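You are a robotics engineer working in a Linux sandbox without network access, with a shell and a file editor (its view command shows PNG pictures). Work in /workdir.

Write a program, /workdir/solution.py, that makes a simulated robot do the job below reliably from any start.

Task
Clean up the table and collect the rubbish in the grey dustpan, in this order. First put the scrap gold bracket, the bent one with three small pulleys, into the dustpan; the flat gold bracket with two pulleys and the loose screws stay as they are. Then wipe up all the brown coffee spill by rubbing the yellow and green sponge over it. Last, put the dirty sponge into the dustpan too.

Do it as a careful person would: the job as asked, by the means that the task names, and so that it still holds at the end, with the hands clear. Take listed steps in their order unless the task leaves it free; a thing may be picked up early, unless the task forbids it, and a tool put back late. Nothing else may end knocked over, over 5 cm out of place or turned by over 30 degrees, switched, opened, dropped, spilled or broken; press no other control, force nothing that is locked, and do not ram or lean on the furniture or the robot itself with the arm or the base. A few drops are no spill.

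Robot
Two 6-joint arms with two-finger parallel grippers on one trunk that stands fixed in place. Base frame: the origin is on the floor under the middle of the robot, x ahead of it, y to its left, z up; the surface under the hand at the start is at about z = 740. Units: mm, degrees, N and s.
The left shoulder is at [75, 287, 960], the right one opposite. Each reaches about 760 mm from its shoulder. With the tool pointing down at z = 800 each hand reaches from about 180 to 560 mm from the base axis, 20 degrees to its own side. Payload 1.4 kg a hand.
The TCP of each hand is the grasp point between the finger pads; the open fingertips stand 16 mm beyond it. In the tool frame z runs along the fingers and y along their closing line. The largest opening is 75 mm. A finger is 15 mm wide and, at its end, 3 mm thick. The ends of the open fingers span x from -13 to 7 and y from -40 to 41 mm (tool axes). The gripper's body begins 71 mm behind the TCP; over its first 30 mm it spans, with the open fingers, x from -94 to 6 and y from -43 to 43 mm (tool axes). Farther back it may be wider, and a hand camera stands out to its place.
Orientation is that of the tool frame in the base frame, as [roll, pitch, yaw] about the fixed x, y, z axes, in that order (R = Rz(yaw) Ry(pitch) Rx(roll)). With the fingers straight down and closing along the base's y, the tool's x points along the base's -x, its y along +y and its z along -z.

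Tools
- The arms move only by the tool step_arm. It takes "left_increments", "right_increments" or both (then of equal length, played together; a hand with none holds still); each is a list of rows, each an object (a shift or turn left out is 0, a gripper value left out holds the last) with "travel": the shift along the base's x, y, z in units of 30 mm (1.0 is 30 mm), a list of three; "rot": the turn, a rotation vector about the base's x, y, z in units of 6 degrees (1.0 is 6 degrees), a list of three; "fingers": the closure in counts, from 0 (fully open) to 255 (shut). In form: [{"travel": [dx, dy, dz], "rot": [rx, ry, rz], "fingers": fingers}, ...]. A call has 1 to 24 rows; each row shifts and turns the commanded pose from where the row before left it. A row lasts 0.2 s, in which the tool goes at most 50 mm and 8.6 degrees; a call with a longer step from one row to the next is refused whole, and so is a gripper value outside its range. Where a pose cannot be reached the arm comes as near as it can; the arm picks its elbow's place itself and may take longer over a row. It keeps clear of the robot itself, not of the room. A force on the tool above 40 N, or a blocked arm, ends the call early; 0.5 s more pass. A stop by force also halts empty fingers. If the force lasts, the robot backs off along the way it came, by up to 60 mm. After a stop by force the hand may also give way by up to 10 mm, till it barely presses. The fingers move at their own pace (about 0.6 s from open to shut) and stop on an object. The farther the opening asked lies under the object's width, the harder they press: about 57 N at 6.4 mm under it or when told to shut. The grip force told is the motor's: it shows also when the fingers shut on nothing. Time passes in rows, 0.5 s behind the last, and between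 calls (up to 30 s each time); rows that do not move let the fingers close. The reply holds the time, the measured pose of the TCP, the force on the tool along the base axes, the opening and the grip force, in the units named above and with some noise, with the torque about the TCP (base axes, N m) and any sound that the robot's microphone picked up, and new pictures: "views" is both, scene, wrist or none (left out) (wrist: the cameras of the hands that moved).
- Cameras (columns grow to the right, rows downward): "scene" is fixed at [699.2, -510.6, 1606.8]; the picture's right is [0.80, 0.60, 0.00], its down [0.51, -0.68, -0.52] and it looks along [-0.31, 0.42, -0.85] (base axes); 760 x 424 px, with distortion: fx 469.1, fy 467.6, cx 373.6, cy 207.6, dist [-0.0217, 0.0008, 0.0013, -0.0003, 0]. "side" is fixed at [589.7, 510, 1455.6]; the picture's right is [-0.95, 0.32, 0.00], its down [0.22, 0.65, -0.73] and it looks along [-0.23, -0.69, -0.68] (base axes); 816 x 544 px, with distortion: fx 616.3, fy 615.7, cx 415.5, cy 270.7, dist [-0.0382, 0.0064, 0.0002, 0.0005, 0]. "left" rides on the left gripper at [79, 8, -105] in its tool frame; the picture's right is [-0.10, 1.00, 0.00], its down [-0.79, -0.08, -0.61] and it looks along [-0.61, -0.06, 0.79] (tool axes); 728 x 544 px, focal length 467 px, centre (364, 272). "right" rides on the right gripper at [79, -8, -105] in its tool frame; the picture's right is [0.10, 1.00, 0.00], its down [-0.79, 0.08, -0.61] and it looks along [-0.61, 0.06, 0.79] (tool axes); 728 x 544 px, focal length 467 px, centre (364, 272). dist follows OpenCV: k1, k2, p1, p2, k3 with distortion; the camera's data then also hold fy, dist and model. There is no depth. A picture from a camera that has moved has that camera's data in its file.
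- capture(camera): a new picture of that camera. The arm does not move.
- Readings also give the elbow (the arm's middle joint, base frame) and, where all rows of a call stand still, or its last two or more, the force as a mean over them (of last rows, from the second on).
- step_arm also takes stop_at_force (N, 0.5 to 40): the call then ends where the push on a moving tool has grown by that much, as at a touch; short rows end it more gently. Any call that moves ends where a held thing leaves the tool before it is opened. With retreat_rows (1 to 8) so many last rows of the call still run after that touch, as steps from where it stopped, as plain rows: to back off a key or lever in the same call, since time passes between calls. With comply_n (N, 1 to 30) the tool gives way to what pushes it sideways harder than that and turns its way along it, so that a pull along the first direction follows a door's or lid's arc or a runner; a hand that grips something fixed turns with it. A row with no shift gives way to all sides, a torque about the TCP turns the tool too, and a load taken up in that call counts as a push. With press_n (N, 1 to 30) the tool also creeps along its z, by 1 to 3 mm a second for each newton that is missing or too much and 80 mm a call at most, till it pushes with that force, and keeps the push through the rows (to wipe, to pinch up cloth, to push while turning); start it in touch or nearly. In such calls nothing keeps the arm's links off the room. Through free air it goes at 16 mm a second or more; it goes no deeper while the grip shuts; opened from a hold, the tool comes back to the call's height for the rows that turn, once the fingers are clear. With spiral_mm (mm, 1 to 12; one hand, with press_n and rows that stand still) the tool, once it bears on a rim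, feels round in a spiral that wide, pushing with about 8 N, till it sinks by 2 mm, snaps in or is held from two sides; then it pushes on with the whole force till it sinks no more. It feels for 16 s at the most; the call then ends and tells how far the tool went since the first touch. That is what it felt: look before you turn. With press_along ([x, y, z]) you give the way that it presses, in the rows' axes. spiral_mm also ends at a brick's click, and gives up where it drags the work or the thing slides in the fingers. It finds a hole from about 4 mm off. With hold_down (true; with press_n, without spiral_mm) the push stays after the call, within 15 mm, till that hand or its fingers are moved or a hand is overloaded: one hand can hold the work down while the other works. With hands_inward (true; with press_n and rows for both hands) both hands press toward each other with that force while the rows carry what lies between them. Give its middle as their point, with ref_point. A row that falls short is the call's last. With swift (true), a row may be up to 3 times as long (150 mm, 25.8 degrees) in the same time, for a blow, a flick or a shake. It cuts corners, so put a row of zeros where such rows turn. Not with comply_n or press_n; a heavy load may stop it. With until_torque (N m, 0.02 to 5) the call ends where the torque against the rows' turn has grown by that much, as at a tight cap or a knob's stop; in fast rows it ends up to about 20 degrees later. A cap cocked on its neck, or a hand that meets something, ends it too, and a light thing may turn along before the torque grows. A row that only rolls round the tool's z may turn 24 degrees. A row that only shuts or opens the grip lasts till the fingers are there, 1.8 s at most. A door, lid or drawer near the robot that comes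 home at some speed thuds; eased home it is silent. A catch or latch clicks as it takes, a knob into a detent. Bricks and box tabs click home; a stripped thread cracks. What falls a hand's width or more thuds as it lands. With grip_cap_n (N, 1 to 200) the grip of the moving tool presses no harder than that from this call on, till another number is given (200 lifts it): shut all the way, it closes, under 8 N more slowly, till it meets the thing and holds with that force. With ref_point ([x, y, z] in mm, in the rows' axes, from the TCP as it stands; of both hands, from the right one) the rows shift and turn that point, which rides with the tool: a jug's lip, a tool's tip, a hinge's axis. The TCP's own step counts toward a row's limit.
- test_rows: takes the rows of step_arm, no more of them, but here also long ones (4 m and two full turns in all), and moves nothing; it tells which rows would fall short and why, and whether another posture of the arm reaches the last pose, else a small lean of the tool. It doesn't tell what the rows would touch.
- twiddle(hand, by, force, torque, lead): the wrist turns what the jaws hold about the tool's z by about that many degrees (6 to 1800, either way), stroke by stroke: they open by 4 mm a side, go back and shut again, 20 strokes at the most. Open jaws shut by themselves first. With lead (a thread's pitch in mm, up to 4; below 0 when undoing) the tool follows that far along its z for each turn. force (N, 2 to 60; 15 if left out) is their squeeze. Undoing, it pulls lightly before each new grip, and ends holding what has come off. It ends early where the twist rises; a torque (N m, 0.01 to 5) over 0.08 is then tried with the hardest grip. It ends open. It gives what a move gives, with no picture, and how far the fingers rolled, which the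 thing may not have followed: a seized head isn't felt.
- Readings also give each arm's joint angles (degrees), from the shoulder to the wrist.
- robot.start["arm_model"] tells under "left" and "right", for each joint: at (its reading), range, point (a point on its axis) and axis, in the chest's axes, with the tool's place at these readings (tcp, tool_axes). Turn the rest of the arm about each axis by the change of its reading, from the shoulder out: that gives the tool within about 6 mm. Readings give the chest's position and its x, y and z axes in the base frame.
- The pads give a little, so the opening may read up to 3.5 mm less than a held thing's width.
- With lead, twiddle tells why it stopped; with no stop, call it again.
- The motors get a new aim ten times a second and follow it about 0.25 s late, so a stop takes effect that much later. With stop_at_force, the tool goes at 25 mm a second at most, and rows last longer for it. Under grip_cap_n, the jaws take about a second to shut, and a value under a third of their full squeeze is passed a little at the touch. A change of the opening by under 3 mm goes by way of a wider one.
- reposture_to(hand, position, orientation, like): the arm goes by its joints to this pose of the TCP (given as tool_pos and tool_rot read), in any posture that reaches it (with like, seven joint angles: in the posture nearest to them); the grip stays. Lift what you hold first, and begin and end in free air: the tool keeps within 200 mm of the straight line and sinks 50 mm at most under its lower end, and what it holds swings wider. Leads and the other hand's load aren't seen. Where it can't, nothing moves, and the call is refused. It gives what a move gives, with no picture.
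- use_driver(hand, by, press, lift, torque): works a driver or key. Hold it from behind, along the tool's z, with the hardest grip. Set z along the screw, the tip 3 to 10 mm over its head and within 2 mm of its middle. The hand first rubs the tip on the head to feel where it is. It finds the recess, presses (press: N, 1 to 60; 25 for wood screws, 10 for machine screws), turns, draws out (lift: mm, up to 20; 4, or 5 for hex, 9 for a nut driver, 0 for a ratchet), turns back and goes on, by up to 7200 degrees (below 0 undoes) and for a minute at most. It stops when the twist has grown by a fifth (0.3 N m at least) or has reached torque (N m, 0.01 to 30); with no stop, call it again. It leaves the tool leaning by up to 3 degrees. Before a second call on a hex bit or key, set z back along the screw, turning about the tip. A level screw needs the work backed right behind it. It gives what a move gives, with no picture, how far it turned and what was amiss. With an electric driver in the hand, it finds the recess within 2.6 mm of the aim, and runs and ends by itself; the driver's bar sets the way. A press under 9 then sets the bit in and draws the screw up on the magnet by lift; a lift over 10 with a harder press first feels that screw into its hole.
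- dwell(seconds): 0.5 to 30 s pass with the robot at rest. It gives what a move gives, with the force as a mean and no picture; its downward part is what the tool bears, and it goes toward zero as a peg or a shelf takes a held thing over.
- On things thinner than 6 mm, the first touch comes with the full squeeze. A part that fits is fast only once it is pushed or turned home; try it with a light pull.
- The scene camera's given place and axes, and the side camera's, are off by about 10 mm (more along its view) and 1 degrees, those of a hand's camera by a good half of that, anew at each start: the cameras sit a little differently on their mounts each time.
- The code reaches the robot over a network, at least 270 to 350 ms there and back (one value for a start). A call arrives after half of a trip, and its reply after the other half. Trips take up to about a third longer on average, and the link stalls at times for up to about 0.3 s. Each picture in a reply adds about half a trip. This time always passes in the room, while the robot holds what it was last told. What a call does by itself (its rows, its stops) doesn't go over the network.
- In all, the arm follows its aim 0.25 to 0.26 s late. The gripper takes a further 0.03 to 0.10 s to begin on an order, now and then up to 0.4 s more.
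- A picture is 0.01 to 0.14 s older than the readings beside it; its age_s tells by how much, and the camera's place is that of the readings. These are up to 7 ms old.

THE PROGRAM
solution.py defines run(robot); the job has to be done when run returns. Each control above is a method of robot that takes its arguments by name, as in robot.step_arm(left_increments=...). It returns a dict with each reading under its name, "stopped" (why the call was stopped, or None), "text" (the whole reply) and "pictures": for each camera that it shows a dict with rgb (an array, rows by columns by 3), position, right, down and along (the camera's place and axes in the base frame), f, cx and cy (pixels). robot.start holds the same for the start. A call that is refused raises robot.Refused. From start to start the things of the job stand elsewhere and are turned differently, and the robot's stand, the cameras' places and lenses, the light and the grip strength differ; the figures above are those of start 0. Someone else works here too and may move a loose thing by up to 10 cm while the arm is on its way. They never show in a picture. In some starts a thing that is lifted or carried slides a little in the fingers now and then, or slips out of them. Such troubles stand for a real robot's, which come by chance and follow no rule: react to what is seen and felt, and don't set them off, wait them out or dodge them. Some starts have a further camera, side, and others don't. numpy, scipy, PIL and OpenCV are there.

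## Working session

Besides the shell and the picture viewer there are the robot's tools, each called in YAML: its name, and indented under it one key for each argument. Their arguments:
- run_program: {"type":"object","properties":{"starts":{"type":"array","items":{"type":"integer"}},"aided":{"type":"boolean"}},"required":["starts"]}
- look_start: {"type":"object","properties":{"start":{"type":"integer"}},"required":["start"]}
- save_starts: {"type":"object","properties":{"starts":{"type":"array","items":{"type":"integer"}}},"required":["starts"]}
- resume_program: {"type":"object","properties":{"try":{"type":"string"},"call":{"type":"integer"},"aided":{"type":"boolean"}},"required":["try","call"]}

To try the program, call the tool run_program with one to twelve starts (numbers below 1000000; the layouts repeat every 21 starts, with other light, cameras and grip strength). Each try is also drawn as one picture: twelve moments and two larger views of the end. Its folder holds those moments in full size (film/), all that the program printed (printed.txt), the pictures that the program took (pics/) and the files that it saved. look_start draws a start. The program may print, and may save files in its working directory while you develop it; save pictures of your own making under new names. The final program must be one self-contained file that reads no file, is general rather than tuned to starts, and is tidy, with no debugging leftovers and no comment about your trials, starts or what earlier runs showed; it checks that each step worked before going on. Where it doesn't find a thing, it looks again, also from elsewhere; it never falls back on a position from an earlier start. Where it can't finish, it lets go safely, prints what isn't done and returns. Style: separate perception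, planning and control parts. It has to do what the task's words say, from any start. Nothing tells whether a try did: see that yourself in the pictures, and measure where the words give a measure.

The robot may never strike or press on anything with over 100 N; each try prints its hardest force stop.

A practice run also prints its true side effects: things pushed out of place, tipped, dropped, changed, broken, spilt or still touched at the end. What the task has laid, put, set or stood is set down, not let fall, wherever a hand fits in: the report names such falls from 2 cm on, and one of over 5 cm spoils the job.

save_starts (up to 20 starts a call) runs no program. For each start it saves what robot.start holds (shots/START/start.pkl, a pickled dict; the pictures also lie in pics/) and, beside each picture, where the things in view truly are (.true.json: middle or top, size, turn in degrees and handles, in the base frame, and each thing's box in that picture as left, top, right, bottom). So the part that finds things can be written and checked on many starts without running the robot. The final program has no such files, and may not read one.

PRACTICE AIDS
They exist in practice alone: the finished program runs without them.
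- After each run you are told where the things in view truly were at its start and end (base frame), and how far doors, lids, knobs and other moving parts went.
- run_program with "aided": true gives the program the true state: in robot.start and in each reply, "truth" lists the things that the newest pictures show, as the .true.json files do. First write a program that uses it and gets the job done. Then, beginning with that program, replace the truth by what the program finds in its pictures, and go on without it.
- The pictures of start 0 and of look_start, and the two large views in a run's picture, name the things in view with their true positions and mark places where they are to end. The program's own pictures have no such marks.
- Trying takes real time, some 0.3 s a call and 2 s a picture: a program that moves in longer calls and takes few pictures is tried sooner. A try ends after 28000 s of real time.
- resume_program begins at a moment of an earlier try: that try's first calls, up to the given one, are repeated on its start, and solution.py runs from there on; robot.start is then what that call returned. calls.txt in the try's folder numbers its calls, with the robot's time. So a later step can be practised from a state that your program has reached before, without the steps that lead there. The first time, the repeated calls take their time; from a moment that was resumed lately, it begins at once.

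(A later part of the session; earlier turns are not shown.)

```bash
cd /workdir/dev; cat p1.py
```

```text
# --------------------------------------------------------------------------------------------------
# Perception
# --------------------------------------------------------------------------------------------------

def disc(radius):
    size = 2 * max(1, int(round(radius))) + 1
    return cv2.getStructuringElement(cv2.MORPH_ELLIPSE, (size, size))


def opened(mask, radius):
    return cv2.morphologyEx(np.uint8(mask), cv2.MORPH_OPEN, disc(radius))


def closed(mask, radius):
    return cv2.morphologyEx(np.uint8(mask), cv2.MORPH_CLOSE, disc(radius))


def grown(mask, radius):
    return cv2.dilate(np.uint8(mask), disc(radius)) > 0


def picture_axes(picture):
    return np.column_stack([picture["right"], picture["down"], picture["along"]])


class View:
    """A picture with its camera's place, and its colours measured against the table's own."""

    def __init__(self, picture, origin, axes, white=None):
        self.origin, self.axes = np.asarray(origin, float), axes
        self.focal = np.array([picture["f"], picture.get("fy", picture["f"])])
        self.middle = np.array([picture["cx"], picture["cy"]]) - 0.5
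        self.radial = np.asarray(picture.get("dist", (0.0, 0.0)), float)[:2]
        rgb = cv2.GaussianBlur(np.asarray(picture["rgb"], np.float32), (0, 0), 0.8)
        self.visible = np.zeros(rgb.shape[:2], np.uint8)
        self.visible[1:-1, 1:-1] = 1
        table = self._table_colour(rgb)
        self.white = table / table.mean() if white is None else white
        logs = np.log(rgb / self.white + 6).astype(np.float32)
        self.red = logs[..., 0] - logs[..., 1]
        self.yellow = logs[..., 1] - logs[..., 2]
        self.warm = self.red + self.yellow
        self.light = (rgb.mean(axis=2) / table.mean()).astype(np.float32)

    def _table_colour(self, rgb):
        grid = Grid(WORK_LOW, WORK_HIGH, 6.0)
        colours = self.top_down(rgb, grid)[self.top_down(self.visible, grid) > 0]
        if len(colours) < 100:
            colours = rgb[::8, ::8].reshape(-1, 3)
        light = colours.sum(axis=1)
        return np.median(colours[light >= np.median(light)], axis=0) + 1e-3

    def _stretch(self, flat):
        squared = np.minimum(np.sum(flat ** 2, axis=-1, keepdims=True), 2.0)
        return 1 + self.radial[0] * squared + self.radial[1] * squared ** 2

    def project(self, points):
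        local = (np.asarray(points, float) - self.origin) @ self.axes
        flat = local[..., :2] / np.maximum(local[..., 2:], 5.0)
        return flat * self._stretch(flat) * self.focal + self.middle

    def rays(self, pixels):
        flat = bent = (np.asarray(pixels, float) - self.middle) / self.focal
        for _ in range(3):
            flat = bent / self._stretch(flat)
        return np.concatenate([flat, np.ones_like(flat[..., :1])], axis=-1) @ self.axes.T

    def to_plane(self, pixels, z=TABLE_Z):
        rays = self.rays(pixels)
        return self.origin + rays * (z - self.origin[2]) / np.minimum(rays[..., 2:], -1e-3)

    def top_down(self, layer, grid, z=TABLE_Z):
        pixels = self.project(grid.points(z)).astype(np.float32)
        return cv2.remap(layer, pixels[..., 0], pixels[..., 1], cv2.INTER_LINEAR)

    def pixel_size(self, point):
        return (point - self.origin) @ self.axes[:, 2] / self.focal[0]

    def silhouette(self, *parts):
        """A mask of convex parts, each given by its corners."""
        mask = np.zeros_like(self.visible)
        for corners in parts:
            pixels = np.clip(self.project(corners), -4000, 4000)
            cv2.fillConvexPoly(mask, cv2.convexHull(np.int32(pixels * 4)), 1, shift=2)
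        return mask

    def filled(self, outline):
        return cv2.fillPoly(np.zeros_like(self.visible), [outline], 1) > 0

    def hide(self, parts, margin):
        self.visible[grown(self.silhouette(*parts), margin)] = 0

    def share_in_sight(self, thing):
        return cv2.mean(self.visible, self.silhouette(*thing.parts() or [thing.points()]))[0]

    def outlines(self, mask):
        """The outline of each patch of a mask, and which of its points are true edges."""
        clear = cv2.erode(self.visible, disc(2))
        found, _ = cv2.findContours(np.uint8(mask) & self.visible, cv2.RETR_EXTERNAL,
                                    cv2.CHAIN_APPROX_NONE)
        found = [outline[:, 0] for outline in found if len(outline) >= 12]
        return [(outline, clear[outline[:, 1], outline[:, 0]] > 0) for outline in found]

    def coffee(self):
        return (self.red > 0.2) & (self.yellow > self.red) & (self.yellow < 3.5 * self.red)

    def green(self):
        return (self.red < -0.15) & (self.yellow > 0.08)

    def gold(self):
        return (self.yellow > 0.15) & (np.abs(self.red) < 0.06 + 0.18 * self.yellow)


def principal_box(points, smear):
    """Centre, direction, length and width of an outline that a slanting view has smeared."""
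    moments = cv2.moments(np.float32(points[:, :2]))
    spread = np.array([[moments["mu20"], moments["mu11"]], [moments["mu11"], moments["mu02"]]])
    spread = spread / moments["m00"] - np.outer(smear[:2], smear[:2]) / 16
    yaw = np.degrees(np.arctan2(2 * spread[0, 1], spread[0, 0] - spread[1, 1])) / 2
    axes = turn("Z", yaw)
    local = points @ axes
    length, width, _ = np.sqrt(np.maximum(np.ptp(local, axis=0) ** 2 - (smear @ axes) ** 2, 0))
    return axes @ (local.min(axis=0) + local.max(axis=0)) / 2, yaw, length, width


def find_spills(view):
    """The largest puddle of coffee with the smaller ones round it, if all of them are in sight."""
    patches = [(view.to_plane(outline), true.all())
               for outline, true in view.outlines(opened(view.coffee(), 1))]
    patches = [patch for patch in patches if in_work_area(patch[0].mean(axis=0))]
    largest = max((points for points, _ in patches), key=flat_area, default=None)
    if largest is None or flat_area(largest) < 1000:
        return []
    patches = [patch for patch in patches if apart(patch[0][::4, None], largest[::4]).min() < 15]
    outlines, whole = zip(*patches)
    return [Spill.around(np.vstack(outlines))] if all(whole) else []


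def follow_spill(view, spill):
    """Where the middle of a known spill appears, though other things may hide most of it."""
    grid = spill.surroundings(160)
    coffee = view.top_down(view.coffee() & view.visible, grid)
    warm = cv2.GaussianBlur(view.top_down(view.warm, grid), (0, 0), 1)
    bare = opened((warm > -0.03) & (warm < 0.2) & view.top_down(view.visible, grid), 4)
    pattern = cv2.GaussianBlur(np.float32(grid.filled(spill.outline)), (0, 0), 3)
    wet, dry = (cv2.filter2D(np.float32(mask), -1, pattern / pattern.sum(),
                             borderType=cv2.BORDER_CONSTANT).ravel() for mask in (coffee, bare))
    best = np.argmax(wet - dry)
    note("match", wet[best], dry[best])  #D
    return grid.points().reshape(-1, 3)[best] if wet[best] > 0.15 else None


def complete_spill(view, spill):
    """A known spill as this view shows it, if it shows more of it."""
    seen = [other for other in find_spills(view) if apart(other.centre, spill.centre) < 30]
    return max([spill, *seen], key=lambda option: flat_area(option.outline))


def find_stains(view, spill):
    """Places round a wiped spill that are still tinted, and the share of it that is in sight."""
    grid = spill.surroundings(100)
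    wetted = grid.filled(spill.outline)
    seen = ~grown(view.top_down(view.visible, grid) == 0, 3)
    if not seen[wetted].any():
        return np.empty((0, 3)), 0.0
    # Shadows are slightly warmer than the lit table; the second term cancels that.
    tint = view.warm + 0.1 * np.log(np.clip(view.light, 0.3, 1.0))
    tint = cv2.GaussianBlur(view.top_down(tint, grid), (0, 0), 1.2)
    tint -= np.median(tint[seen])
    foreign = grown(opened(view.top_down(np.uint8(view.green() | view.gold()), grid), 2), 8)
    film = opened(tint > 0.04, 2) & grown(wetted, 8)
    drops = (tint > 0.12) & (view.top_down(view.red, grid) > 0.07) & grown(wetted, 40)
    stains = grid.points()[(film | drops) & seen & ~foreign > 0]
    in_sight = float(np.mean((seen & (tint > -0.08))[wetted]))
    return stains if len(stains) >= 4 else stains[:0], in_sight


def fit_sponge(view, pixels, size, corner, yaws):
    """Fits a rounded box on the table to edge pixels; gives it and its mean misfit."""
    levels = np.array([view.to_plane(pixels, TABLE_Z + z) for z in np.linspace(1, size[2], 9)])
    core = np.array(size[:2]) / 2 - corner

    def misfit(pose):
        x, y, yaw, swell = pose
        beyond = np.abs((levels - [x, y, 0]) @ turn("Z", yaw))[..., :2] - core
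        distance = np.linalg.norm(np.maximum(beyond, 0), axis=-1) + np.minimum(beyond.max(-1), 0)
        return np.append(distance.min(axis=0) - corner - swell, [swell / 2] * (len(pixels) // 4))

    x, y, _ = levels[4].mean(axis=0)
    best = min((least_squares(misfit, [x, y, yaw, 0.0], loss="soft_l1", max_nfev=30)
                for yaw in yaws), key=lambda fit: fit.cost)
    sponge = Thing(at_height(best.x, TABLE_Z + size[2] / 2), best.x[2], size)
    return sponge, float(np.mean(np.minimum(np.abs(best.fun), 20)))


def find_sponges(view, last=None):
    """Patches with the sponge's colours and shape, lying flat or on a long side; best first."""
    green, yellow = view.green(), view.gold() & (view.yellow > 0.3)
    length, width, height = SPONGE_SIZE
    yaws = (0.0, 45.0, 90.0, 135.0) if last is None else (last.yaw,)
    found = []
    for outline, true in view.outlines(opened(closed(green | yellow, 2), 2)):
        points = view.to_plane(outline, TABLE_Z + height / 2)
        middle = points.mean(axis=0)
        if not in_work_area(middle) or not 2500 < flat_area(points) < 25000 or true.sum() < 20:
            continue
        pad = opened(view.filled(outline) & green, 1) > 0
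        # The scouring pad's green is a bluish one, though less so in deep shade.
        most_yellow = -view.red[pad] * np.interp(view.light[pad], [0.2, 0.3], [1.1, 0.85])
        if pad.any() and np.mean(view.yellow[pad] < most_yellow) < 0.5:
            continue
        pixels = outline[true][::max(1, true.sum() // 120)]
        flat = fit_sponge(view, pixels, SPONGE_SIZE, SPONGE_CORNER, yaws)
        on_edge = fit_sponge(view, pixels, (length, height, width), 2.0, yaws)
        stands_on_edge = last.size != SPONGE_SIZE if last else on_edge[1] < 0.5 * flat[1]
        sponge, misfit = on_edge if stands_on_edge else flat
        mottling = np.std(np.log(view.light[pad])) if pad.any() else 0.2
        if misfit < 6.0:
            found.append((misfit + 10 * mottling, replace(sponge, whole=true.mean() > 0.6)))
    return [sponge for _, sponge in sorted(found, key=lambda pair: pair[0])]


def bracket_shape(rest):
    """The bent bracket's parts as it rests in one way, counted from the middle of its box."""
    wheel = np.array([PULLEY_RADIUS * heading(yaw) + z * UP
                      for yaw in range(0, 360, 45) for z in (-2, 2)])
    parts = [combinations(*box) for box in BRACKET_BOXES] + [wheel + hub for hub in BRACKET_PULLEYS]
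    parts = [part @ turn("YX", rest).T for part in parts]
    low, high = np.vstack(parts).min(axis=0), np.vstack(parts).max(axis=0)
    return tuple(part - at_height((low + high) / 2, low[2] + BRACKET_SIZE[2] / 2) for part in parts)


def fit_bracket(view, guesses, steps):
    """Matches the bracket's silhouette to what is yellow, by steps in yaw, x, y and perhaps z."""
    yellow = np.float32(np.interp(view.yellow, [0.08, 0.24], [-1, 1]) * view.visible)
    simplex = np.vstack([np.zeros(len(steps)), np.diag(steps)])

    def changed(guess, change):
        shift = np.append(change[1:], 0)[:3]
        return replace(guess, centre=guess.centre + shift, yaw=guess.yaw + change[0])

    def mismatch(change, guess):
        mask = view.silhouette(*changed(guess, change).parts())
        return -cv2.mean(yellow, mask)[0] * cv2.countNonZero(mask)

    def improved(guess):
        fit = minimize(mismatch, simplex[0], args=(guess,), method="Nelder-Mead",
                       options={"initial_simplex": simplex, "xatol": 0.3, "fatol": 20})
        return fit.fun, changed(guess, fit.x)

    _, best = min(map(improved, guesses), key=lambda pair: pair[0])
    return improved(best)[1]


def find_brackets(view, last=None):
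    """Gold patches of a bracket's size, glints included; the stoutest first.

    Seen from near by, they get the bent bracket's shape. Given where it was last seen, it is only
    followed from there, in height as well.
    """
    height = BRACKET_SIZE[2]
    gold = view.gold() & (view.light > 0.08)
    if last:
        guesses = [replace(last, centre=last.centre + z * UP) for z in (0, -8, 8)]
        bracket = fit_bracket(view, guesses, [8, 4, 4, 4])
        covered = view.silhouette(*bracket.parts()) & view.visible
        return [bracket] if cv2.mean(np.uint8(gold), covered)[0] > 0.45 else []
    foreign = grown(opened(view.green() | view.coffee(), 1), 3)
    glints = (view.light > 1.3 * cv2.blur(view.light, (41, 41))) & (view.light > 1.15)
    found = []
    for outline, true in view.outlines(opened(closed(gold | glints & grown(gold, 3), 1), 1)):
        points = view.to_plane(outline, TABLE_Z + height / 2)
        foreign_share = foreign[outline[:, 1], outline[:, 0]].mean()
        if not 280 < flat_area(points) < 3500 or foreign_share > 0.25:
            continue
        ray = view.rays(outline.mean(axis=0))
        centre, yaw, length, width = principal_box(points, 0.75 * height * ray / ray[2])
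        dull = view.yellow[view.filled(outline)].mean() < 0.19
        if dull or not in_work_area(centre) or not 35 < length < 120:
            continue
        bracket = Thing(centre, yaw, (length, width, height), true.mean() > 0.9)
        if view.pixel_size(centre) < 1.0:
            guesses = [replace(bracket, yaw=yaw + flip, shape=bracket_shape(rest))
                       for rest in BRACKET_RESTS for flip in (0, 180)]
            bracket = fit_bracket(view, guesses, [12, 4, 4])
        found.append(bracket)
    return sorted(found, key=lambda thing: -thing.size[1])


class PanMatcher:
    """Matches the dustpan's silhouette to what is bluer than the table, and its lip to the dark."""

    def __init__(self, view):
        self.view, self.known = view, view.visible * ~(view.green() | view.gold())
        warm = cv2.GaussianBlur(view.warm, (0, 0), 1.0)
        grey = np.minimum(np.interp(warm, [-0.3, -0.22, -0.05, -0.02], [-1, 1, 1, -1]),
                          np.interp(view.light, [0.22, 0.4], [-0.5, 1]))
        black = np.minimum(np.interp(warm, [-0.3, -0.2, 0, 0.05], [-1, 2, 2, -1]),
                           np.interp(view.light, [0.38, 0.6], [1.5, -1]))
        self.tones = np.float32([grey, grey, black]) * self.known

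    def _agreement(self, pan):
        """The mean agreement and the number of pixels for the body, the handle and the lip."""
        body, handle, lip = (self.view.silhouette(part) & self.known for part in pan.parts())
        masks = cv2.subtract(body, lip), cv2.subtract(handle, body), lip
        return np.array([(cv2.mean(tone, mask)[0], cv2.countNonZero(mask))
                         for tone, mask in zip(self.tones, masks)])

    def _mismatch(self, pose):
        return -self._agreement(Dustpan.at(*pose)).prod(axis=1) @ [1.0, 2.0, 1.0]

    def _fit(self, guesses):
        steps = np.vstack([np.zeros(3), np.diag([15.0, 15.0, 8.0])])
        fits = (minimize(self._mismatch, guess, method="Nelder-Mead",
                         options={"initial_simplex": guess + steps, "xatol": 0.3, "fatol": 5})
                for guess in guesses)
        return Dustpan.at(*min(fits, key=lambda fit: fit.fun).x)

    def _evidence(self, pan):
        """The share of a dustpan that is in sight, and how well its body and its lip agree."""
        in_sight = self.view.top_down(self.view.visible, BENCH)[pan.heights(BENCH.points()) > 0]
        body, _, lip = self._agreement(pan)[:, 0]
        note("pan", pan.origin, pan.yaw, in_sight.sum(), body, lip)  #D
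        return in_sight.sum() / max(in_sight.size, 1), body, lip

    def support(self, pan):
        in_sight, body, lip = self._evidence(pan)
        return in_sight * (body + lip / 2)

    def find(self):
        likeness = self.view.top_down(self.tones[0], BENCH, TABLE_Z + 15).clip(0)
        likeness = cv2.blur(likeness, (79, 79), borderType=cv2.BORDER_CONSTANT)
        middle = BENCH.xy.reshape(-1, 2)[np.argmax(likeness)]
        guesses = [np.append(middle - (PAN_LIP + PAN_BACK) / 2 * heading(yaw)[:2], yaw)
                   for yaw in range(0, 360, 10)]
        pan = self._fit(min(quarter, key=self._mismatch) for quarter in np.array_split(guesses, 4))
        in_sight, body, lip = self._evidence(pan)
        return [pan] if in_sight > 0.6 and body > 0.35 and lip > 0.3 else []

    def confirms(self, pan):
        """Whether the dustpan, which may be half hidden, appears where it is thought to be."""
        followed = self._fit([np.append(pan.origin[:2], pan.yaw)])
        in_sight, body, _ = self._evidence(followed)
        return in_sight > 0.3 and body > 0.35 and followed.stands_like(pan)


def find_dustpans(*views):
    """The dustpan that agrees best with all the views, if any of them shows one."""
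    matchers = [PanMatcher(view) for view in views]
    pans = [pan for matcher in matchers for pan in matcher.find()]
    if not pans:
        return []
    best = max(pans, key=lambda pan: sum(matcher.support(pan) for matcher in matchers))
    alike = [pan.origin for pan in pans if pan.stands_like(best)]
    return [Dustpan(np.mean(alike, axis=0), best.yaw)]


def find_threads(view):
    """A mask of fine lines, such as a cord's, followed from their clear into their faint parts."""
    blue = view.light * np.exp(-view.warm) + 0.1
    contrast = 1 - blue / cv2.morphologyEx(blue, cv2.MORPH_CLOSE, disc(3))
    faint = contrast > 0.02 + 5 * np.median(contrast)
    _, labels = cv2.connectedComponents(np.uint8(grown(faint, 3)))
    clear_pixels = np.bincount(labels.ravel(), contrast.ravel() > 0.08)
    return (closed(faint, 2) > 0) & (clear_pixels[labels] > 50)


def find_clutter(view, known_parts):
    """Where the bench shows anything but bare table and the known parts, and where it was seen."""
    size = view.pixel_size(view.to_plane(view.middle * [1.0, 0.6]))
    around = cv2.morphologyEx(view.light, cv2.MORPH_CLOSE, disc(np.clip(5 / size, 2, 12)))
    coloured = (np.abs(view.warm) > 0.16) & (view.light < 1.0)
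    odd = (view.light < 0.7 * around) | (view.light < 0.3) | coloured | find_threads(view)
    seen = (view.visible > 0) & ~grown(view.silhouette(*known_parts), 3 / size)
    spread = max(1, round(BENCH.cell / size))
    share = cv2.blur(np.float32(odd & seen), (spread, spread))
    return view.top_down(share, BENCH, TABLE_Z + 3) > 0.15, view.top_down(view.visible, BENCH) > 0


def rides_along(before, after, space):
    """Whether a gold thing in that space looks the same to a hand's camera after a move."""
    mask = before.gold() & (before.silhouette(space) > 0)
    details = [(view.light - cv2.blur(view.light, (15, 15)))[mask] for view in (before, after)]
    note("rides", mask.sum(), np.corrcoef(details)[0, 1] if mask.sum() > 9 else 0)  #D
    return mask.sum() > 1500 and np.corrcoef(details)[0, 1] > 0.62


def find_fingertips(views, expected, darkness):
    """The pixels of both open fingertips: the tops of what stays dark in all the views."""
    light = np.max([view.light for view in views], axis=0)
    tips = []
    for column, row in np.int32(expected):
        left, top = column - 70, row - 50
        dark = np.uint8(light[top:top + 150, left:left + 140] < darkness)
        _, labels, stats, _ = cv2.connectedComponentsWithStats(dark)
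        if len(stats) < 2:
            return None
        rows, columns = np.nonzero(labels == 1 + np.argmax(stats[1:, cv2.CC_STAT_AREA]))
        if rows.min() == 0 or np.sum(rows == rows.min() + 12) > 30:
            return None
        tips.append((left + columns[rows < rows.min() + 4].mean(), top + rows.min() - 0.5))
    return np.array(tips)


@dataclass
class Shot:
    """A hand camera's picture with the tool's pose and opening as they were read."""

    picture: dict
    pose: Pose
    opening: float


class HandEye:
    """Corrects an arm's readings for its hand's tilt, shift and sag and its camera's seat."""

    def __init__(self, shot, shoulder):
        self.mount = shot.pose.to_tool(np.asarray(shot.picture["position"], float))
        self.axes = shot.pose.rotation.T @ picture_axes(shot.picture)
        self.shoulder, self.white = shoulder, None
        self.tilt, self.shift, self.sag = np.zeros(3), np.zeros(3), 0.0

    def _tilted(self, pose, tilt):
        """The pose turned about the wrist, by a rotation vector that swings round with the arm."""
        wrist = pose.position + pose.rotation @ WRIST
        return pose.turned(turn_by(turn("Z", bearing(wrist - self.shoulder)) @ tilt), wrist)

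    def corrected(self, pose):
        return self._tilted(pose, self.tilt).shifted(self.shift - self.sag * UP)

    def as_read(self, pose):
        return self._tilted(pose.shifted(self.sag * UP - self.shift), -self.tilt)

    def _camera(self, shot):
        pose = self.corrected(shot.pose)
        return pose.position + pose.rotation @ self.mount, pose.rotation @ self.axes

    def view(self, shot):
        view = View(shot.picture, *self._camera(shot), self.white)
        view.hide(map(self.corrected(shot.pose).to_base, hand_parts(shot.opening)[:3]), 5)
        return view

    def seat_camera(self, shots):
        """Places the camera on the hand so that the open fingertips appear where they are seen."""
        views = [self.view(shot) for shot in shots]
        self.white = np.median([view.white for view in views], axis=0)
        pose = self.corrected(shots[0].pose)
        expected = views[0].project(pose.to_base(OPEN_FINGERTIPS))
        for darkness in (0.62, 0.52, 0.44, 0.36):
            tips = find_fingertips(views, expected, darkness)
            note("tips", darkness, tips)  #D
            if tips is None:
                continue
            rays = views[0].rays(tips) @ pose.rotation
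            rays /= rays[:, 2:]
            rays *= np.ptp(OPEN_FINGERTIPS[:, 1]) / np.linalg.norm(rays[1] - rays[0])
            mount = np.mean(OPEN_FINGERTIPS - rays, axis=0)
            note("mount", mount - self.mount, np.ptp(rays[:, 0]))  #D
            side_by_side = np.ptp(rays[:, 0]) < 2.5
            if side_by_side and np.linalg.norm(mount - self.mount) < 30:
                self.mount = mount
                return

    def level(self, shots, spill):
        """Finds the tilt and shift that put the spill at its place in all the shots, if it can."""
        views = [(shot, self.view(shot)) for shot in shots]
        sightings = [(shot, view, view.project(centre)) for shot, view in views
                     if (centre := follow_spill(view, spill)) is not None]
        if len(sightings) < 3:
            return False

        def places(tilt):
            self.tilt = tilt
            for shot, view, _ in sightings:
                view.origin, view.axes = self._camera(shot)
            return np.array([view.to_plane(pixel) for _, view, pixel in sightings])

        def scatter(tilt):
            return np.append((places(tilt) - places(tilt).mean(axis=0)) / 1.5, tilt / 4.0)

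        fit = least_squares(scatter, np.full(3, 0.1))
        self.shift = self.shift + spill.centre - places(fit.x)[-1]
        note("tilt", fit.x, "shift", self.shift, fit.fun[:-3].reshape(-1, 3)[:, :2].ravel() * 2)  #D
        return True
```

```bash
cd /workdir/dev; cat p2.py
```

```text
# --------------------------------------------------------------------------------------------------
# Planning
# --------------------------------------------------------------------------------------------------

def pads_on_middle(thing, poses, _opening):
    """Moves poses, without lifting them, to grip a thing's middle; gives them with their costs."""
    poses = poses.shifted((thing.centre - poses.position - poses.rotation @ PAD_MIDDLE) * LEVEL)
    top = thing.centre + thing.size[2] / 2 * UP
    return poses.shifted(poses.centring_shift(top)), 200 * poses.rotation[:, 2, 1] ** 2


def pads_on_tube(bracket, poses, opening):
    """Moves poses to grip as much of the bracket's tube as they can clear of its pulleys."""
    tube, _, *others = bracket.parts()
    end, outward = tube[4:].mean(axis=0), heading(bracket.yaw)
    rise = poses.tip_rise(opening - TUBE_WIDTH)
    poses = poses.shifted((end - poses.position) * LEVEL - rise)
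    for _ in range(5):
        fouling = poses.pad_depth(np.vstack(others)).max(axis=1) + PULLEY_CLEARANCE
        poses = poses.shifted(np.outer(fouling, outward))
        poses = poses.shifted(poses.centring_shift(end))
    unit = combinations(np.linspace(0, 1, 20), [0, 1], np.linspace(0, 1, 10))
    walls = tube[0] + unit @ (tube[[4, 2, 1]] - tube[0])
    held = np.mean(poses.pad_depth(walls - PULLEY_CLEARANCE * outward) > 0, axis=1)
    return poses.shifted(rise), 0.2 / (held + 0.02) ** 3


@dataclass(frozen=True)
class Grip:
    """A family of ways to set the fingers round a thing."""

    place_pads: Callable
    skews: range      # angles between the thing's length and the finger pads
    slants: range     # slopes of the closing line
    pitches: range    # leans of the fingers about the closing line
    opening: float    # of the fingers before they close
    tolerance: float  # of their place along the pads
    cost: float = 0.0


@dataclass(frozen=True)
class Kind:
    """How one kind of thing is recognised, gripped and laid in the dustpan."""

    name: str
    find: Callable
    least_width: float  # of its outline
    tip_height: float   # of the fingertips over the table while they grip
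    squeeze: float      # the opening asked while it is held, as a share of its width
    pan_places: tuple   # offsets from the dustpan's middle line
    grips: tuple
    may_cling: bool = False


BRACKET = Kind(
    "bracket", find_brackets, BENT_WIDTH, tip_height=0.0, squeeze=0.0, pan_places=(-56, 56),
    grips=(Grip(pads_on_tube, range(1), range(-35, 36, 7), range(-12, 43, 6),
                opening=40.0, tolerance=3.5),
           Grip(pads_on_middle, range(-36, 37, 12), range(-16, 17, 8), range(-10, 46, 5),
                opening=56.0, tolerance=6.0, cost=6.0),
           Grip(pads_on_middle, range(-90, 90, 10), range(-16, 17, 8), range(0, 49, 12),
                opening=FULL_OPENING, tolerance=6.0, cost=45.0)),
    may_cling=True)
SPONGE = Kind(
    "sponge", find_sponges, 0.0, tip_height=7.0, squeeze=0.56, pan_places=(-40, -20, 0, 20, 40),
    grips=(Grip(pads_on_middle, range(1), range(-8, 9, 4), range(-6, 31, 6),
                opening=FULL_OPENING, tolerance=10.0),))


class Reach:
    """The postures of one arm: azimuth, then pitch, swing and roll of the wrist."""

    def __init__(self, base):
        self.base = base

    @staticmethod
    def rotation(azimuth, pitch=0.0, swing=0.0, roll=0.0):
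        angles = np.stack(np.broadcast_arrays(azimuth, -pitch, swing, roll), axis=-1)
        return turn("ZYX", angles[..., :3]) @ turn("XYZ", angles[..., 1:] * UP) @ FINGERS_DOWN

    def azimuth(self, point):
        return bearing(point - self.base)

    def posture(self, pose):
        azimuth = self.azimuth(pose.position + pose.rotation @ WRIST)
        frame = self.rotation(azimuth) @ FINGERS_DOWN
        wrist = np.swapaxes(frame, -1, -2) @ pose.rotation @ FINGERS_DOWN
        pitch, swing, roll = Rotation.from_matrix(wrist).as_euler("YXZ", degrees=True).T
        return np.array([azimuth, -pitch, swing, roll])

    def slack(self, pose):
        """About how many mm are left before the arm is stretched or a joint is at its stop."""
        azimuth, pitch, swing, roll = self.posture(pose)
        wrist = pose.position + pose.rotation @ WRIST
        out = apart(wrist, self.base) - SHOULDER_OFFSET - WRIST_LINK * np.sin(np.radians(pitch))
        up = wrist[..., 2] - self.base[2] + WRIST_LINK * np.cos(np.radians(pitch))
        span = np.hypot(out, up)
        cosine = (span ** 2 + FOREARM ** 2 - UPPER_ARM ** 2) / (2 * span * FOREARM)
        forearm = np.degrees(np.arctan2(up, out) - np.arccos(np.clip(cosine, -1, 1)))
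        angles = [69 - np.abs(azimuth), 87 - np.abs(76.2 + forearm - pitch), 75 - np.abs(swing),
                  116 - np.abs(roll)]
        return np.min([510 - span, out - 120, 3 * np.min(angles, axis=0)], axis=0)

    def strain(self, *poses):
        """The cost of working at these poses; infinite where one is out of reach."""
        slack = np.min([self.slack(pose) for pose in poses], axis=0)
        return np.where(slack < 2, np.inf, np.maximum(30 - slack, 0) ** 2 / 25)

    def drawn_in(self, pose):
        """The pose, moved toward the shoulder if it is out of reach."""
        inward = -heading(self.posture(pose)[0])
        options = (pose.shifted(distance * inward) for distance in range(0, 100, 4))
        return next((option for option in options if self.slack(option) > 0), pose)


class Terrain:
    """How high the things on the bench reach, with sloping margins round them."""

    def __init__(self, pan, clutter, things=(), with_handle=True):
        points = BENCH.points()
        walls = pan.heights(points, with_handle) if pan else np.full(BENCH.shape, PAN_HANDLE_TOP)
        loose = clutter & ~grown(walls > 0, 3)
        self.solids = walls + CLUTTER_HEIGHT * grown(opened(loose, 6), 2) * (walls == 0)
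        # A cord is too fine to be seen whole; it may run on beside whatever is seen.
        self.fringes = CORD_HEIGHT * grown(loose, SNAG_GAP / BENCH.cell)
        heights = walls + CLUTTER_HEIGHT * loose
        for thing in things:
            heights = np.maximum(heights, thing.size[2] * (thing.inside(points) > 0))
        heights = cv2.dilate(np.float32(heights), disc(1))
        for step in range(10):
            neighbours = disc(1) if step % 2 else np.ones((3, 3), np.uint8)
            heights = np.maximum(heights, cv2.dilate(heights, neighbours) - 2 * BENCH.cell)
        self.heights, self.clutter = heights, points[clutter]

    def snag(self, thing):
        """The direction from a thing's middle to what lies against it; it fades with the gap."""
        gaps = -thing.inside(self.clutter)
        near = self.clutter[gaps < SNAG_GAP]
        if len(near) < 7:
            return np.zeros(3)
        return heading(bearing(near.mean(axis=0) - thing.centre)) * (1 - gaps.min() / SNAG_GAP)

    def depth(self, pose, body, least=0.0):
        """How deep points of the tool dip into the terrain, which is taken as at least so high."""
        points = pose.to_base(body)
        heights = np.maximum(BENCH.sample(self.heights, points), least)
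        return np.max(TABLE_Z + heights - points[..., 2], axis=-1)

    def hindrance(self, pose, opening):
        """The cost of closing the fingers where a wall, a bulky thing or perhaps a cord is."""
        swept = [finger_points(width, side) for width in np.arange(opening, 0, -5)
                 for side in (-1, 1)]
        points = pose.to_base(np.vstack(swept))
        solid, fringe = (np.max(TABLE_Z + BENCH.sample(layer, points) - points[..., 2], axis=-1)
                         for layer in (self.solids, self.fringes))
        return 100 * (solid > 10) + np.maximum(fringe, 0)


@dataclass
class Grasp:
    """A pose of the hand round a thing that rests on the bench."""

    kind: Kind
    grip: Grip
    thing: Thing
    pose: Pose
    cost: float = 0.0

    @property
    def squeezed(self):
        return self.kind.squeeze * self.thing.size[1]

    def load(self):
        return self.pose.to_tool(self.thing.points(5))

    def poses_for(self, centres, yaws):
        """The hand's poses when the thing is stood at these places with these directions."""
        turns = turn("XYZ", np.multiply.outer(yaws - self.thing.yaw, UP))
        shifts = (centres - self.thing.centre) * LEVEL
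        return self.pose.turned(turns, self.thing.centre).shifted(shifts)

    def moved(self, centre, yaw, cost=0.0):
        thing = replace(self.thing, centre=at_height(centre, self.thing.centre[2]), yaw=yaw)
        return replace(self, thing=thing, pose=self.poses_for(centre, yaw), cost=cost)


def visiting_strain(reach, pose):
    """The cost of coming down to a pose, touching the bench there and leaving again."""
    return reach.strain(pose.shifted(-15 * UP), pose.shifted(25 * UP), pose.drawn_back(70))


def plan_grasps(reach, kind, thing, terrain, failures=()):
    """The grasps that an arm can reach, from the cheapest on; those like a failed one cost more."""
    line_of_sight = np.outer(np.linspace(0.3, 0.9, 7), CAMERA)
    grasps = []
    for grip in kind.grips:
        offset, flip, slant, pitch = combinations(grip.skews, [0, 180], grip.slants, grip.pitches).T
        angles = np.column_stack([thing.yaw + offset + flip, slant, -pitch])
        poses = Pose(np.zeros_like(angles), turn("ZXY", angles) @ FINGERS_DOWN)
        body = hand_points(grip.opening)
        poses.position[:, 2] = TABLE_Z + kind.tip_height - poses.to_base(body)[..., 2].min(axis=1)
        poses, costs = grip.place_pads(thing, poses, grip.opening)
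        costs += grip.cost + 0.008 * (pitch - 6) ** 2 + 0.015 * slant ** 2 + 0.25 * np.abs(offset)
        costs += np.maximum(terrain.depth(poses, body) + kind.tip_height, 0)
        costs += 0.3 * np.maximum(terrain.depth(poses, line_of_sight), 0)
        costs += visiting_strain(reach, poses) + terrain.hindrance(poses, grip.opening)
        # The end that is not held swings as the fingers close, and would drag a cord along.
        costs -= 0.9 * (poses.position - thing.centre) @ terrain.snag(thing)
        for failed in failures:
            alike = np.linalg.norm(poses.rotation - failed.pose.rotation, axis=(1, 2)) < 0.3
            costs += (failed.grip == grip) * (3.0 + 4.0 * alike)
        grasps += [Grasp(kind, grip, thing, poses[index], costs[index])
                   for index in np.flatnonzero(np.isfinite(costs))]
    return sorted(grasps, key=lambda grasp: grasp.cost)


def plan_set_downs(reach, grasp, places, terrain):
    """The ways to stand a held thing at one of the places, from the cheapest on."""
    index, yaws = combinations(range(len(places)), range(-180, 180, 15)).T
    centres = places[np.int32(index)]
    poses = grasp.poses_for(centres, grasp.thing.yaw + yaws)
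    body = np.vstack([hand_points(grasp.grip.opening), grasp.load()])
    costs = visiting_strain(reach, poses) + 0.01 * np.abs(reach.posture(poses)[3])
    strays = [(0 * UP, 1.0)] + [(14 * heading(yaw), 0.3) for yaw in range(0, 360, 90)]
    for stray, weight in strays:
        costs += weight * np.maximum(terrain.depth(poses.shifted(stray), body) - PAN_FLOOR, 0)
    return [grasp.moved(centres[index], grasp.thing.yaw + yaws[index], costs[index])
            for index in np.argsort(costs)[:60] if np.isfinite(costs[index])]


def pan_places(pan, kind):
    return pan.to_base(combinations([38, 28, 46], kind.pan_places, [0]))


def free_places(terrain, near):
    """The roomiest places on the bench round a place, on the robot's side of it."""
    places = near + combinations(range(-90, 1, 30), range(-150, 151, 25), [0])
    room = np.array([radius * heading(yaw) for radius in (25, 55) for yaw in range(0, 360, 20)])
    crowding = BENCH.sample(terrain.heights, places[:, None] + room).max(axis=1)
    return places[np.argsort(crowding + 0.05 * apart(places, near))[:8]]


def kept_off(places, body, obstacle, side, gap):
    """The places, moved to one side as far as a body round them needs to clear an obstacle."""
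    limit = np.max(obstacle @ side) + gap - np.min(body @ side)
    return places + np.multiply.outer(np.maximum(limit - places @ side, 0), side)


def plan_zigzags(grasp, yaw, spill, pan, gap):
    """For each side of the dustpan's handle: a hub, a place to come down at, and the stroke ends.

    The sponge fits under the handle, but it cannot be lowered or lifted there.
    """
    axes = turn("Z", yaw)
    low, high = np.min(spill.dirt @ axes, axis=0), np.max(spill.dirt @ axes, axis=0)
    span = np.maximum((high - low - grasp.thing.size) / 2 + WIPE_OVERLAP, [12, 25, 0])
    zigzag = ((low + high) / 2 + combinations([-1, 0, 1], [-1, 1], [0]) * span) @ axes.T
    pose, handle = grasp.poses_for(np.zeros(3), yaw), pan.parts()[1]
    body = pose.to_base(np.vstack([hand_points(grasp.squeezed), grasp.load()]))
    body = body[body[:, 2] < TABLE_Z + PAN_HANDLE_TOP + 12]
    tall = body[body[:, 2] > TABLE_Z + PAN_HANDLE_BOTTOM - 8]
    for side, way_in in ((0, 0), (180, 180), (90, 180), (270, 180)):
        away = heading(pan.yaw + side)
        hub = kept_off(spill.centre, tall, handle, away, HANDLE_GAPS[0])
        entry = kept_off(hub, body, handle, heading(pan.yaw + way_in), 30)
        # Brushed from the side the handle swings a little; pushed on its end it would shift the
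        # pan. So strokes that come close to it go straight in and out again.
        wide, close = (kept_off(zigzag, tall, handle, away, width) for width
                       in (2 * HANDLE_GAPS[0] - gap, max(gap, 6) if side == way_in else gap))
        ends = [[out, end, out] if apart(out, end) > 1 else end for out, end in zip(wide, close)]
        if apart(hub, spill.centre) < SPONGE_SIZE[0]:
            yield np.vstack([hub, entry, *ends])


@dataclass
class Wipe:
    entry: Pose
    stroke_ends: Pose
    cost: float


def plan_wipe(reach, grasp, yaw, zigzag, dirt, ground):
    """Draws a zigzag in toward its hub until it is in reach and clear of what lies on the bench."""
    hub, ends = zigzag[0], zigzag[1:]
    options = hub + np.multiply.outer(np.linspace(0, 1, 9), ends - hub)
    poses = grasp.poses_for(options.reshape(-1, 3), np.full(options.size // 3, yaw))
    strains = reach.strain(poses.shifted(-WIPE_DEPTH * UP)).reshape(options.shape[:2])
    depths = np.maximum(ground.depth(poses, hand_points(grasp.squeezed)),
                        ground.depth(poses, grasp.load()) - 1).reshape(strains.shape)
    free = np.logical_and.accumulate(np.isfinite(strains) & (depths <= 0))
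    if not free[-1, 0]:
        return None
    chosen = free.sum(axis=0) - 1, np.arange(len(ends))
    overlap = np.max([Thing(end, yaw, grasp.thing.size).inside(dirt)
                      for end in options[chosen][1:]], axis=0)
    missed = np.clip(WIPE_OVERLAP - overlap, 0, 2 * WIPE_OVERLAP)
    poses = grasp.poses_for(options[chosen], np.full(len(ends), yaw))
    roll = np.abs(reach.posture(poses)[3]).mean()
    cost = missed.max() + 5 * missed.mean() + strains[chosen].max() + 0.02 * roll
    return Wipe(poses[0], poses[1:], cost)


def plan_wipes(reach, grasp, spill, pan, gap, ground):
    """Zigzags that carry the sponge out over what is left of a spill, from the cheapest on."""
    yaws = grasp.thing.yaw + np.arange(-180, 180, 15)
    slacks = reach.slack(grasp.poses_for(spill.centre, yaws))
    wipes = [plan_wipe(reach, grasp, yaw, zigzag, spill.dirt, ground)
             for yaw in yaws[slacks > -20] for zigzag in plan_zigzags(grasp, yaw, spill, pan, gap)]
    return sorted(filter(None, wipes), key=lambda wipe: wipe.cost)


def choose_grasp(grasps, plan_uses):
    """The grasp that is cheapest together with the best use that can be made of it."""
    best = None
    for grasp in grasps[:40]:
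        if best is not None and grasp.cost > best.cost - 1:
            break
        for use in plan_uses(grasp)[:1]:
            if best is None or grasp.cost + use.cost < best.cost:
                best = replace(grasp, cost=grasp.cost + use.cost)
    return best


def plan_look(reach, mount, target, distance, aside=0.0, rolls=(0,)):
    """The steepest pose from which the hand's camera sees a place beyond the fingertips."""
    sight = turn("Y", -22 + 14 * abs(aside)) @ UP + [0, aside, 0]
    pitch, roll, farther = combinations(range(-20, 56, 5), rolls, [0, 40, 80, 140, 220, 320]).T
    rotations = reach.rotation(reach.azimuth(target), pitch, -15 * np.sin(np.radians(roll)), roll)
    offsets = mount + np.outer(distance + farther, sight)
    poses = Pose(target - np.einsum("nij,nj->ni", rotations, offsets), rotations)
    slopes = np.degrees(np.arccos(-(rotations @ sight)[:, 2] / np.linalg.norm(sight)))
    too_low = poses.position[:, 2] < TABLE_Z + 90
    costs = slopes + 0.15 * (farther + np.abs(roll)) + 10 * np.maximum(10 - reach.slack(poses), 0)
    return poses[np.argmin(costs + 500 * too_low)]


def plan_rest(reach, shunned):
    """A raised pose before the shoulder, or as far aside of it as the other hand's places need."""
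    position, outward = reach.base + [230, 0.1 * reach.base[1], 20], np.sign(reach.base[1])
    crowding = max(outward * (place[1] - position[1]) + HAND_SPACING for place in shunned)
    position[1] += outward * max(crowding, 0)
    return Pose(position, reach.rotation(reach.azimuth(position)))


def plan_travel(reach, start, goal, body, terrain):
    """Poses along the straight way to a goal, raised where the terrain requires it."""
    first, last = reach.posture(start), reach.posture(goal)
    count = 2 + int(max(apart(start.position, goal.position) / 20, np.abs(last - first).max() / 7))
    poses = Pose(np.linspace(start.position, goal.position, count),
                 reach.rotation(*np.linspace(first, last, count).T))
    lifts = np.maximum(terrain.depth(poses, body, CLUTTER_HEIGHT) + TRAVEL_CLEARANCE, 0)
    poses = poses.shifted(np.outer(maximum_filter1d(lifts, 5), UP))
    return [reach.drawn_in(poses[index]) for index in range(count)]


def plan_rows(start, poses, stride):
    """Cuts a way into poses that lie no more than one row apart."""
    steps = []
    for pose in poses:
        shift, rotation = start.way_to(pose)
        count = 1 + int(max(np.linalg.norm(shift) / stride, np.linalg.norm(rotation) / 8))
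        steps += [Pose(start.position + share * shift, turn_by(share * rotation) @ start.rotation)
                  for share in np.arange(1, count + 1) / count]
        start = pose
    return steps
```

```bash
cd /workdir/dev; cat h1.py; echo ------; cat probe2.py; echo ------; cat dbg.py; echo -----; cat rp.py; echo ----; cat seq.py; cat build.sh; ls ../runs | tail -30
```

```text
from rp import *
import json
from PIL import Image
job,arm,th,v=bracket_case('088_start197')
g=job.best_grasp(arm,BRACKET,th,job.spots_in_pan)
print(th.centre,th.yaw,g.pose.position,zxy(g.pose),'snag',job.terrain(without=BRACKET).snag(th))
def pic(n):
    j=json.load(open(f'../runs/080_start197/pics/{n}_right.json')); j['rgb']=np.array(Image.open(f'../runs/080_start197/pics/{n}_right.png').convert('RGB')); return j
p=pic('071'); ref=Pose(np.array([673.1,-104.6,768.4]),turn('xyz',np.array([156.7,43.8,138.6])))
A=lambda p:np.array([p['right'],p['down'],p['along']]).T
M=ref.rotation.T@A(p); c=ref.to_tool(np.array(p['position']))
for n,sag in (('041',0),('054',1.5),('058',1.5),('071',1.5)):
    p=pic(n); R=A(p)@M.T; rd=Pose(np.array(p['position'])-R@c,R); arm.eye.sag=sag
    view=arm.eye.view(Shot(p,rd,56.)); seen=nearest(BRACKET.find(view,th),th.centre); pose=arm.eye.corrected(rd)
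    gg=g.moved(seen.centre,seen.yaw); miss=(gg.pose.position-pose.position)*LEVEL; ac=pose.centring_shift(pose.position+miss)
    print(n,rd.position.round(1),seen.centre.round(1),round(seen.yaw,1),'miss',miss.round(1),'across',ac.round(1),'along',(miss-ac).round(1))
------
import numpy as np
from scipy.spatial.transform import Rotation
def run(robot):
    def go(rows, **k): return robot.step_arm(left_increments=rows, **k)
    R = Rotation.from_euler('xyz', robot.start['left_tool_rot'], degrees=True).as_matrix()
    tr = lambda v: {'travel': (np.array(v, float)/30).tolist()}
    def stuck(tag):
        r = go([tr([0,0,15])]*4, views='wrist'); T = [t['centre'] for t in r['truth'] if t['name']=='sponge']
        print(tag, r['left_tool_pos'], T, r['stopped'] or '', flush=True)
        if T[0][2] < 762: return False
        go([tr([0,0,-15])]*4); return True
    fing = lambda f: go([{'fingers':f},{},{},{}], grip_cap_n=25.0)
    S = dict(
        shake=lambda: go([{'rot': (R[:,2]*a/6).tolist()} for a in (12,*[-24,24]*9,-12,0)], swift=True),
        regrip=lambda: (fing(135), fing(0)),
        hard=lambda: (fing(255), fing(0)),
        press=lambda: (go([tr([0,0,-8])]*3), go([tr([0,0,8])]*3)),
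        along=lambda: go([tr(R[:,0]*[1,1,0]*a) for a in (20,*[-40,40]*5,-20,0)], swift=True),
        across=lambda: go([tr(R[:,1]*[1,1,0]*a) for a in (20,*[-40,40]*5,-20,0)], swift=True))
    fing(0)
    for name in ORDER:
        S[name]()
        if not stuck(name): break
------


import os, pickle, time, traceback
np.set_printoptions(precision=1, suppress=True, linewidth=250)
_TR = open('trace.txt', 'w'); _TRUTH = {}; _N = [0, 0]; _LOG = []
_NAMES = {'bracket': 'three pulley bracket', 'sponge': 'sponge', 'pan': 'dustpan'}
def note(*a):
    print('#', *[round(float(x), 2) if isinstance(x, (float, np.floating)) else x for x in a], file=_TR, flush=True)
def trace(arm, rows, options):
    r = arm.reply; s, w = arm.command.way_to(arm.reading)
    extra = [l for l in r['text'].split('\n') if not l.startswith(('t:', 'left_', 'right_', 'chest', 'truth')) and 'allow a turn' not in l]
    print(_N[1], arm.side[0], 't', r['t'], 'n', len(rows), 'p', arm.reading.position, 'e', s, w, 'f', arm.read('ft_force'), 'w', arm.opening, arm.read('grip_force'), 'sl %.0f' % arm.reach.slack(arm.command), r['stopped'] or '', ' | '.join(extra)[:300], file=_TR, flush=True)
def _save(tag, im):
    _N[0] += 1; cv2.imwrite('d%03d_%s.jpg' % (_N[0], tag), np.ascontiguousarray(im[..., ::-1]))
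_vi = View.__init__
def _init(self, picture, *a, **k):
    _vi(self, picture, *a, **k); self.rgb = np.asarray(picture['rgb'], np.uint8)
View.__init__ = _init
def _yaw(t):
    if 'yaw' in t: return t['yaw']
    if 'corners' not in t: return 0
    k = np.array(t['corners'], float); e = max([k[1] - k[0], k[2] - k[1]], key=lambda v: np.hypot(*v[:2])); return np.degrees(np.arctan2(e[1], e[0]))
def check(name, thing, tag='', view=None, arm=None):
    t = _TRUTH.get(_NAMES[name]); e = ''
    if t and thing is not None:
        c = thing.origin if name == 'pan' else thing.centre
        e = ('err', c - t['centre'], 'yaw', round(float(skew(thing.yaw, _yaw(t)))))
    if t and arm: e = ('in hand', arm.pose.to_tool(np.array(t['centre'])), 'thought', arm.grasp.pose.to_tool(arm.grasp.thing.centre))
    note('check', name, tag, thing and (getattr(thing, 'centre', getattr(thing, 'origin', 0)), round(float(thing.yaw)), np.array(getattr(thing, 'size', 0)), bool(getattr(thing, 'whole', 1))), *e)
    if view is not None:
        im = view.rgb.copy(); im[cv2.morphologyEx(view.visible, cv2.MORPH_GRADIENT, disc(1)) > 0] = (0, 90, 255)
        if thing is not None and thing.shape:
            for q in thing.parts(): cv2.polylines(im, [cv2.convexHull(np.int32(view.project(q)))], True, (255, 0, 0))
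        elif thing is not None:
            for k in (0, 1): cv2.polylines(im, [np.int32(view.project(thing.points()[np.array([0, 2, 6, 4]) + k]))], True, (255, 0, 0))
        _save(name + '_' + tag.split()[0], im)
def show_grasp(job, arm, g):
    note('plan', arm.side, g.kind.name, 'open', g.grip.opening, 'cost', g.cost, 'at', g.pose.position, 'posture', arm.reach.posture(g.pose), 'zxy', Rotation.from_matrix(g.pose.rotation @ FINGERS_DOWN).as_euler('ZXY', degrees=True), 'thing yaw', g.thing.yaw, 'slack', arm.reach.slack(g.pose))
    H = job.terrain(without=g.kind).heights; im = cv2.resize(np.dstack([np.uint8(255 - H * 3.5)] * 3), None, fx=2, fy=2)
    for P, col in ((g.pose.to_base(hand_points(g.grip.opening)), None), (g.thing.points(5), (0, 160, 0))):
        for p in P[np.argsort(-P[:, 2])]:
            u = (p[:2] - BENCH.low) / BENCH.cell * 2; h = int(np.clip((p[2] - TABLE_Z) * 4, 0, 255))
            cv2.circle(im, (int(u[1]), int(u[0])), 1, col or (255 - h, 0, h), -1)
    _save('plan', im[::-1, ::-1])
def show_stains(view, spill, stains, share):
    note('stains', len(stains), share); im = view.rgb.copy()
    cv2.polylines(im, [np.int32(view.project(spill.centre + (spill.outline - spill.centre) * 1.3))], True, (0, 0, 255))
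    for u in np.int32(view.project(stains[::7])): cv2.circle(im, tuple(map(int, u)), 0, (255, 0, 0))
    _save('stains', im)
def _safe(f):
    def g(*a, **k):
        try: f(*a, **k)
        except Exception as e: print('hook', f.__name__, repr(e))
    return g
trace, check, show_grasp, show_stains = map(_safe, (trace, check, show_grasp, show_stains))
class _Robot:
    def __init__(s, r): s.r = r; s.start = r.start; s.Refused = r.Refused; s._t(r.start)
    def _t(s, o):
        for t in o.get('truth') or []: _TRUTH[t['name']] = t
        if 'left_width' in o: s.last = o
        if o.get('pictures'): _LOG.append((_N[1], {k: v for k, v in {**s.last, **o}.items() if k != 'text'}))
        _N[1] += 1
        return o
    def step_arm(s, **k): return s._t(s.r.step_arm(**k))
    def reposture_to(s, **k): note('resync'); return s._t(s.r.reposture_to(**k))
    def capture(s, **k): return s._t(s.r.capture(**k))
def final_look(job):
    try:
        arm = job.arms[0 if job.arms[1].grasp else 1]; view = arm.eye.view(job.shoot(arm, job.spill.centre, 260)); view.hide(job.pan.parts(), 8)
        st, share = find_stains(view, job.spill); note('final stains', len(st), share); _save('final', view.rgb)
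        if len(st): print('FINAL STAINS', len(st))
    except Exception as e: print('final look', repr(e))
_run = run
def run(robot):
    if len(robot.start.get('pictures') or {}) < 3:
        robot.start['pictures'] = {}
        for n in ('side', 'scene', 'left', 'right'):
            with suppress(robot.Refused): robot.start['pictures'].update(robot.capture(camera=n)['pictures'])
    try: _run(_Robot(robot))
    except Exception: traceback.print_exc(file=_TR); raise
    finally:
        _TR.flush()
        for _, o in _LOG: o['pictures'] = {n: dict(c, rgb=cv2.imencode('.png', np.asarray(c['rgb']))[1]) for n, c in o['pictures'].items()}
        pickle.dump(_LOG, open('log.pkl', 'wb'))
-----
from lib import *
class R: pass
def rebuild(run):
    """state after the survey, from a log; returns job, remaining log"""
    import builtins
    L=loadlog(run); r=R(); r.start=L[0][1]; job=Cleanup(r)
    def fv(o,name):
        p=o['pictures'][name]; return View(p,job.camera_shifts[name]+p['position'],picture_axes(p))
    fixed=[(i,n) for i,(k,o) in enumerate(L) if i for n in o['pictures'] if n in('side','scene')]
    job.pan=next(p for i,n in fixed for p in find_dustpans(fv(L[i][1],n)))
    job.spill=next(p for i,n in fixed for p in find_spills(fv(L[i][1],n)))
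    last=0
    for arm in job.arms:
        idx=[i for i,(k,o) in enumerate(L) if i and arm.side in o['pictures']][:4]; last=max(last,idx[-1])
        sh=[shot(L[i][1],arm.side) for i in idx]; arm.eye.seat_camera(sh); arm.eye.level(sh,job.spill); a0=flat_area(job.spill.outline); job.spill=complete_spill(arm.eye.view(sh[-1]),job.spill); job.areas=getattr(job,'areas',[a0])+[flat_area(job.spill.outline)]; pass
    views=[]
    for i,n in [(i,n) for i,n in fixed if i>last][:len(job.camera_shifts)]:
        v=fv(L[i][1],n); c=follow_spill(v,job.spill)
        if c is not None: job.camera_shifts[n]+=job.spill.centre-c; v.origin+=job.spill.centre-c
        views.append(v)
    job.note_pan(views)
    return job,L[last+1:]
import lib
lib.check=lambda *a,**k:None
def zxy(p): return Rotation.from_matrix(p.rotation @ FINGERS_DOWN).as_euler('ZXY', degrees=True)
def bracket_case(run):
    job,L=rebuild(run); arm=job.arms[1]
    o=next(o for k,o in L if 'right' in o['pictures']); v=arm.eye.view(shot(o,'right'))
    th=job.recognise(BRACKET,v)[0]; job.map_clutter(v,th); v.rgb=o['pictures']['right']['rgb']
    return job,arm,th,v
----
import sys
from PIL import Image, ImageDraw
run,cols,W=sys.argv[1],int(sys.argv[2]),int(sys.argv[3]); H=W*3//4; N={'L':'left','R':'right','c':'scene','s':'side'}; L=sys.argv[4:]
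c=Image.new('RGB',(cols*W,-(-len(L)//cols)*H))
for i,n in enumerate(L):
    im=Image.open(f'/workdir/runs/{run}/pics/{n[:-1]}_{N[n[-1]]}.png').resize((W,H),Image.LANCZOS); ImageDraw.Draw(im).text((5,5),n,fill=(255,255,0)); c.paste(im,(i%cols*W,i//cols*H))
c.save('/workdir/dev/pics/a.png')
#!/bin/bash
cd /workdir/dev
if [ "$1" = final ]; then cat p0.py p1.py p2.py p3.py | grep -v '#D$' > ../solution.py
else cat p0.py p1.py p2.py p3.py dbg.py > ../solution.py; fi
if [ "$1" = bracket ]; then cat >> ../solution.py <<'P'
def _only(self):
    print(self.persist(self.survey), self.persist(lambda: self.put_in_pan(BRACKET)))
Cleanup.run = _only
P
fi
python -m py_compile ../solution.py && wc -l ../solution.py
081_start197
082_start197
083_start197
084_start197
085_start197
086_start197
087_start197
088_start197
089_start197
089_start20147
089_start20168
089_start20189
089_start20210
089_start20231
089_start20252
089_start20273
089_start20294
089_start20315
090_start199
090_start200
090_start201
090_start202
090_start203
090_start204
090_start205
090_start206
090_start207
091_start202
092_start202
093_start202
```

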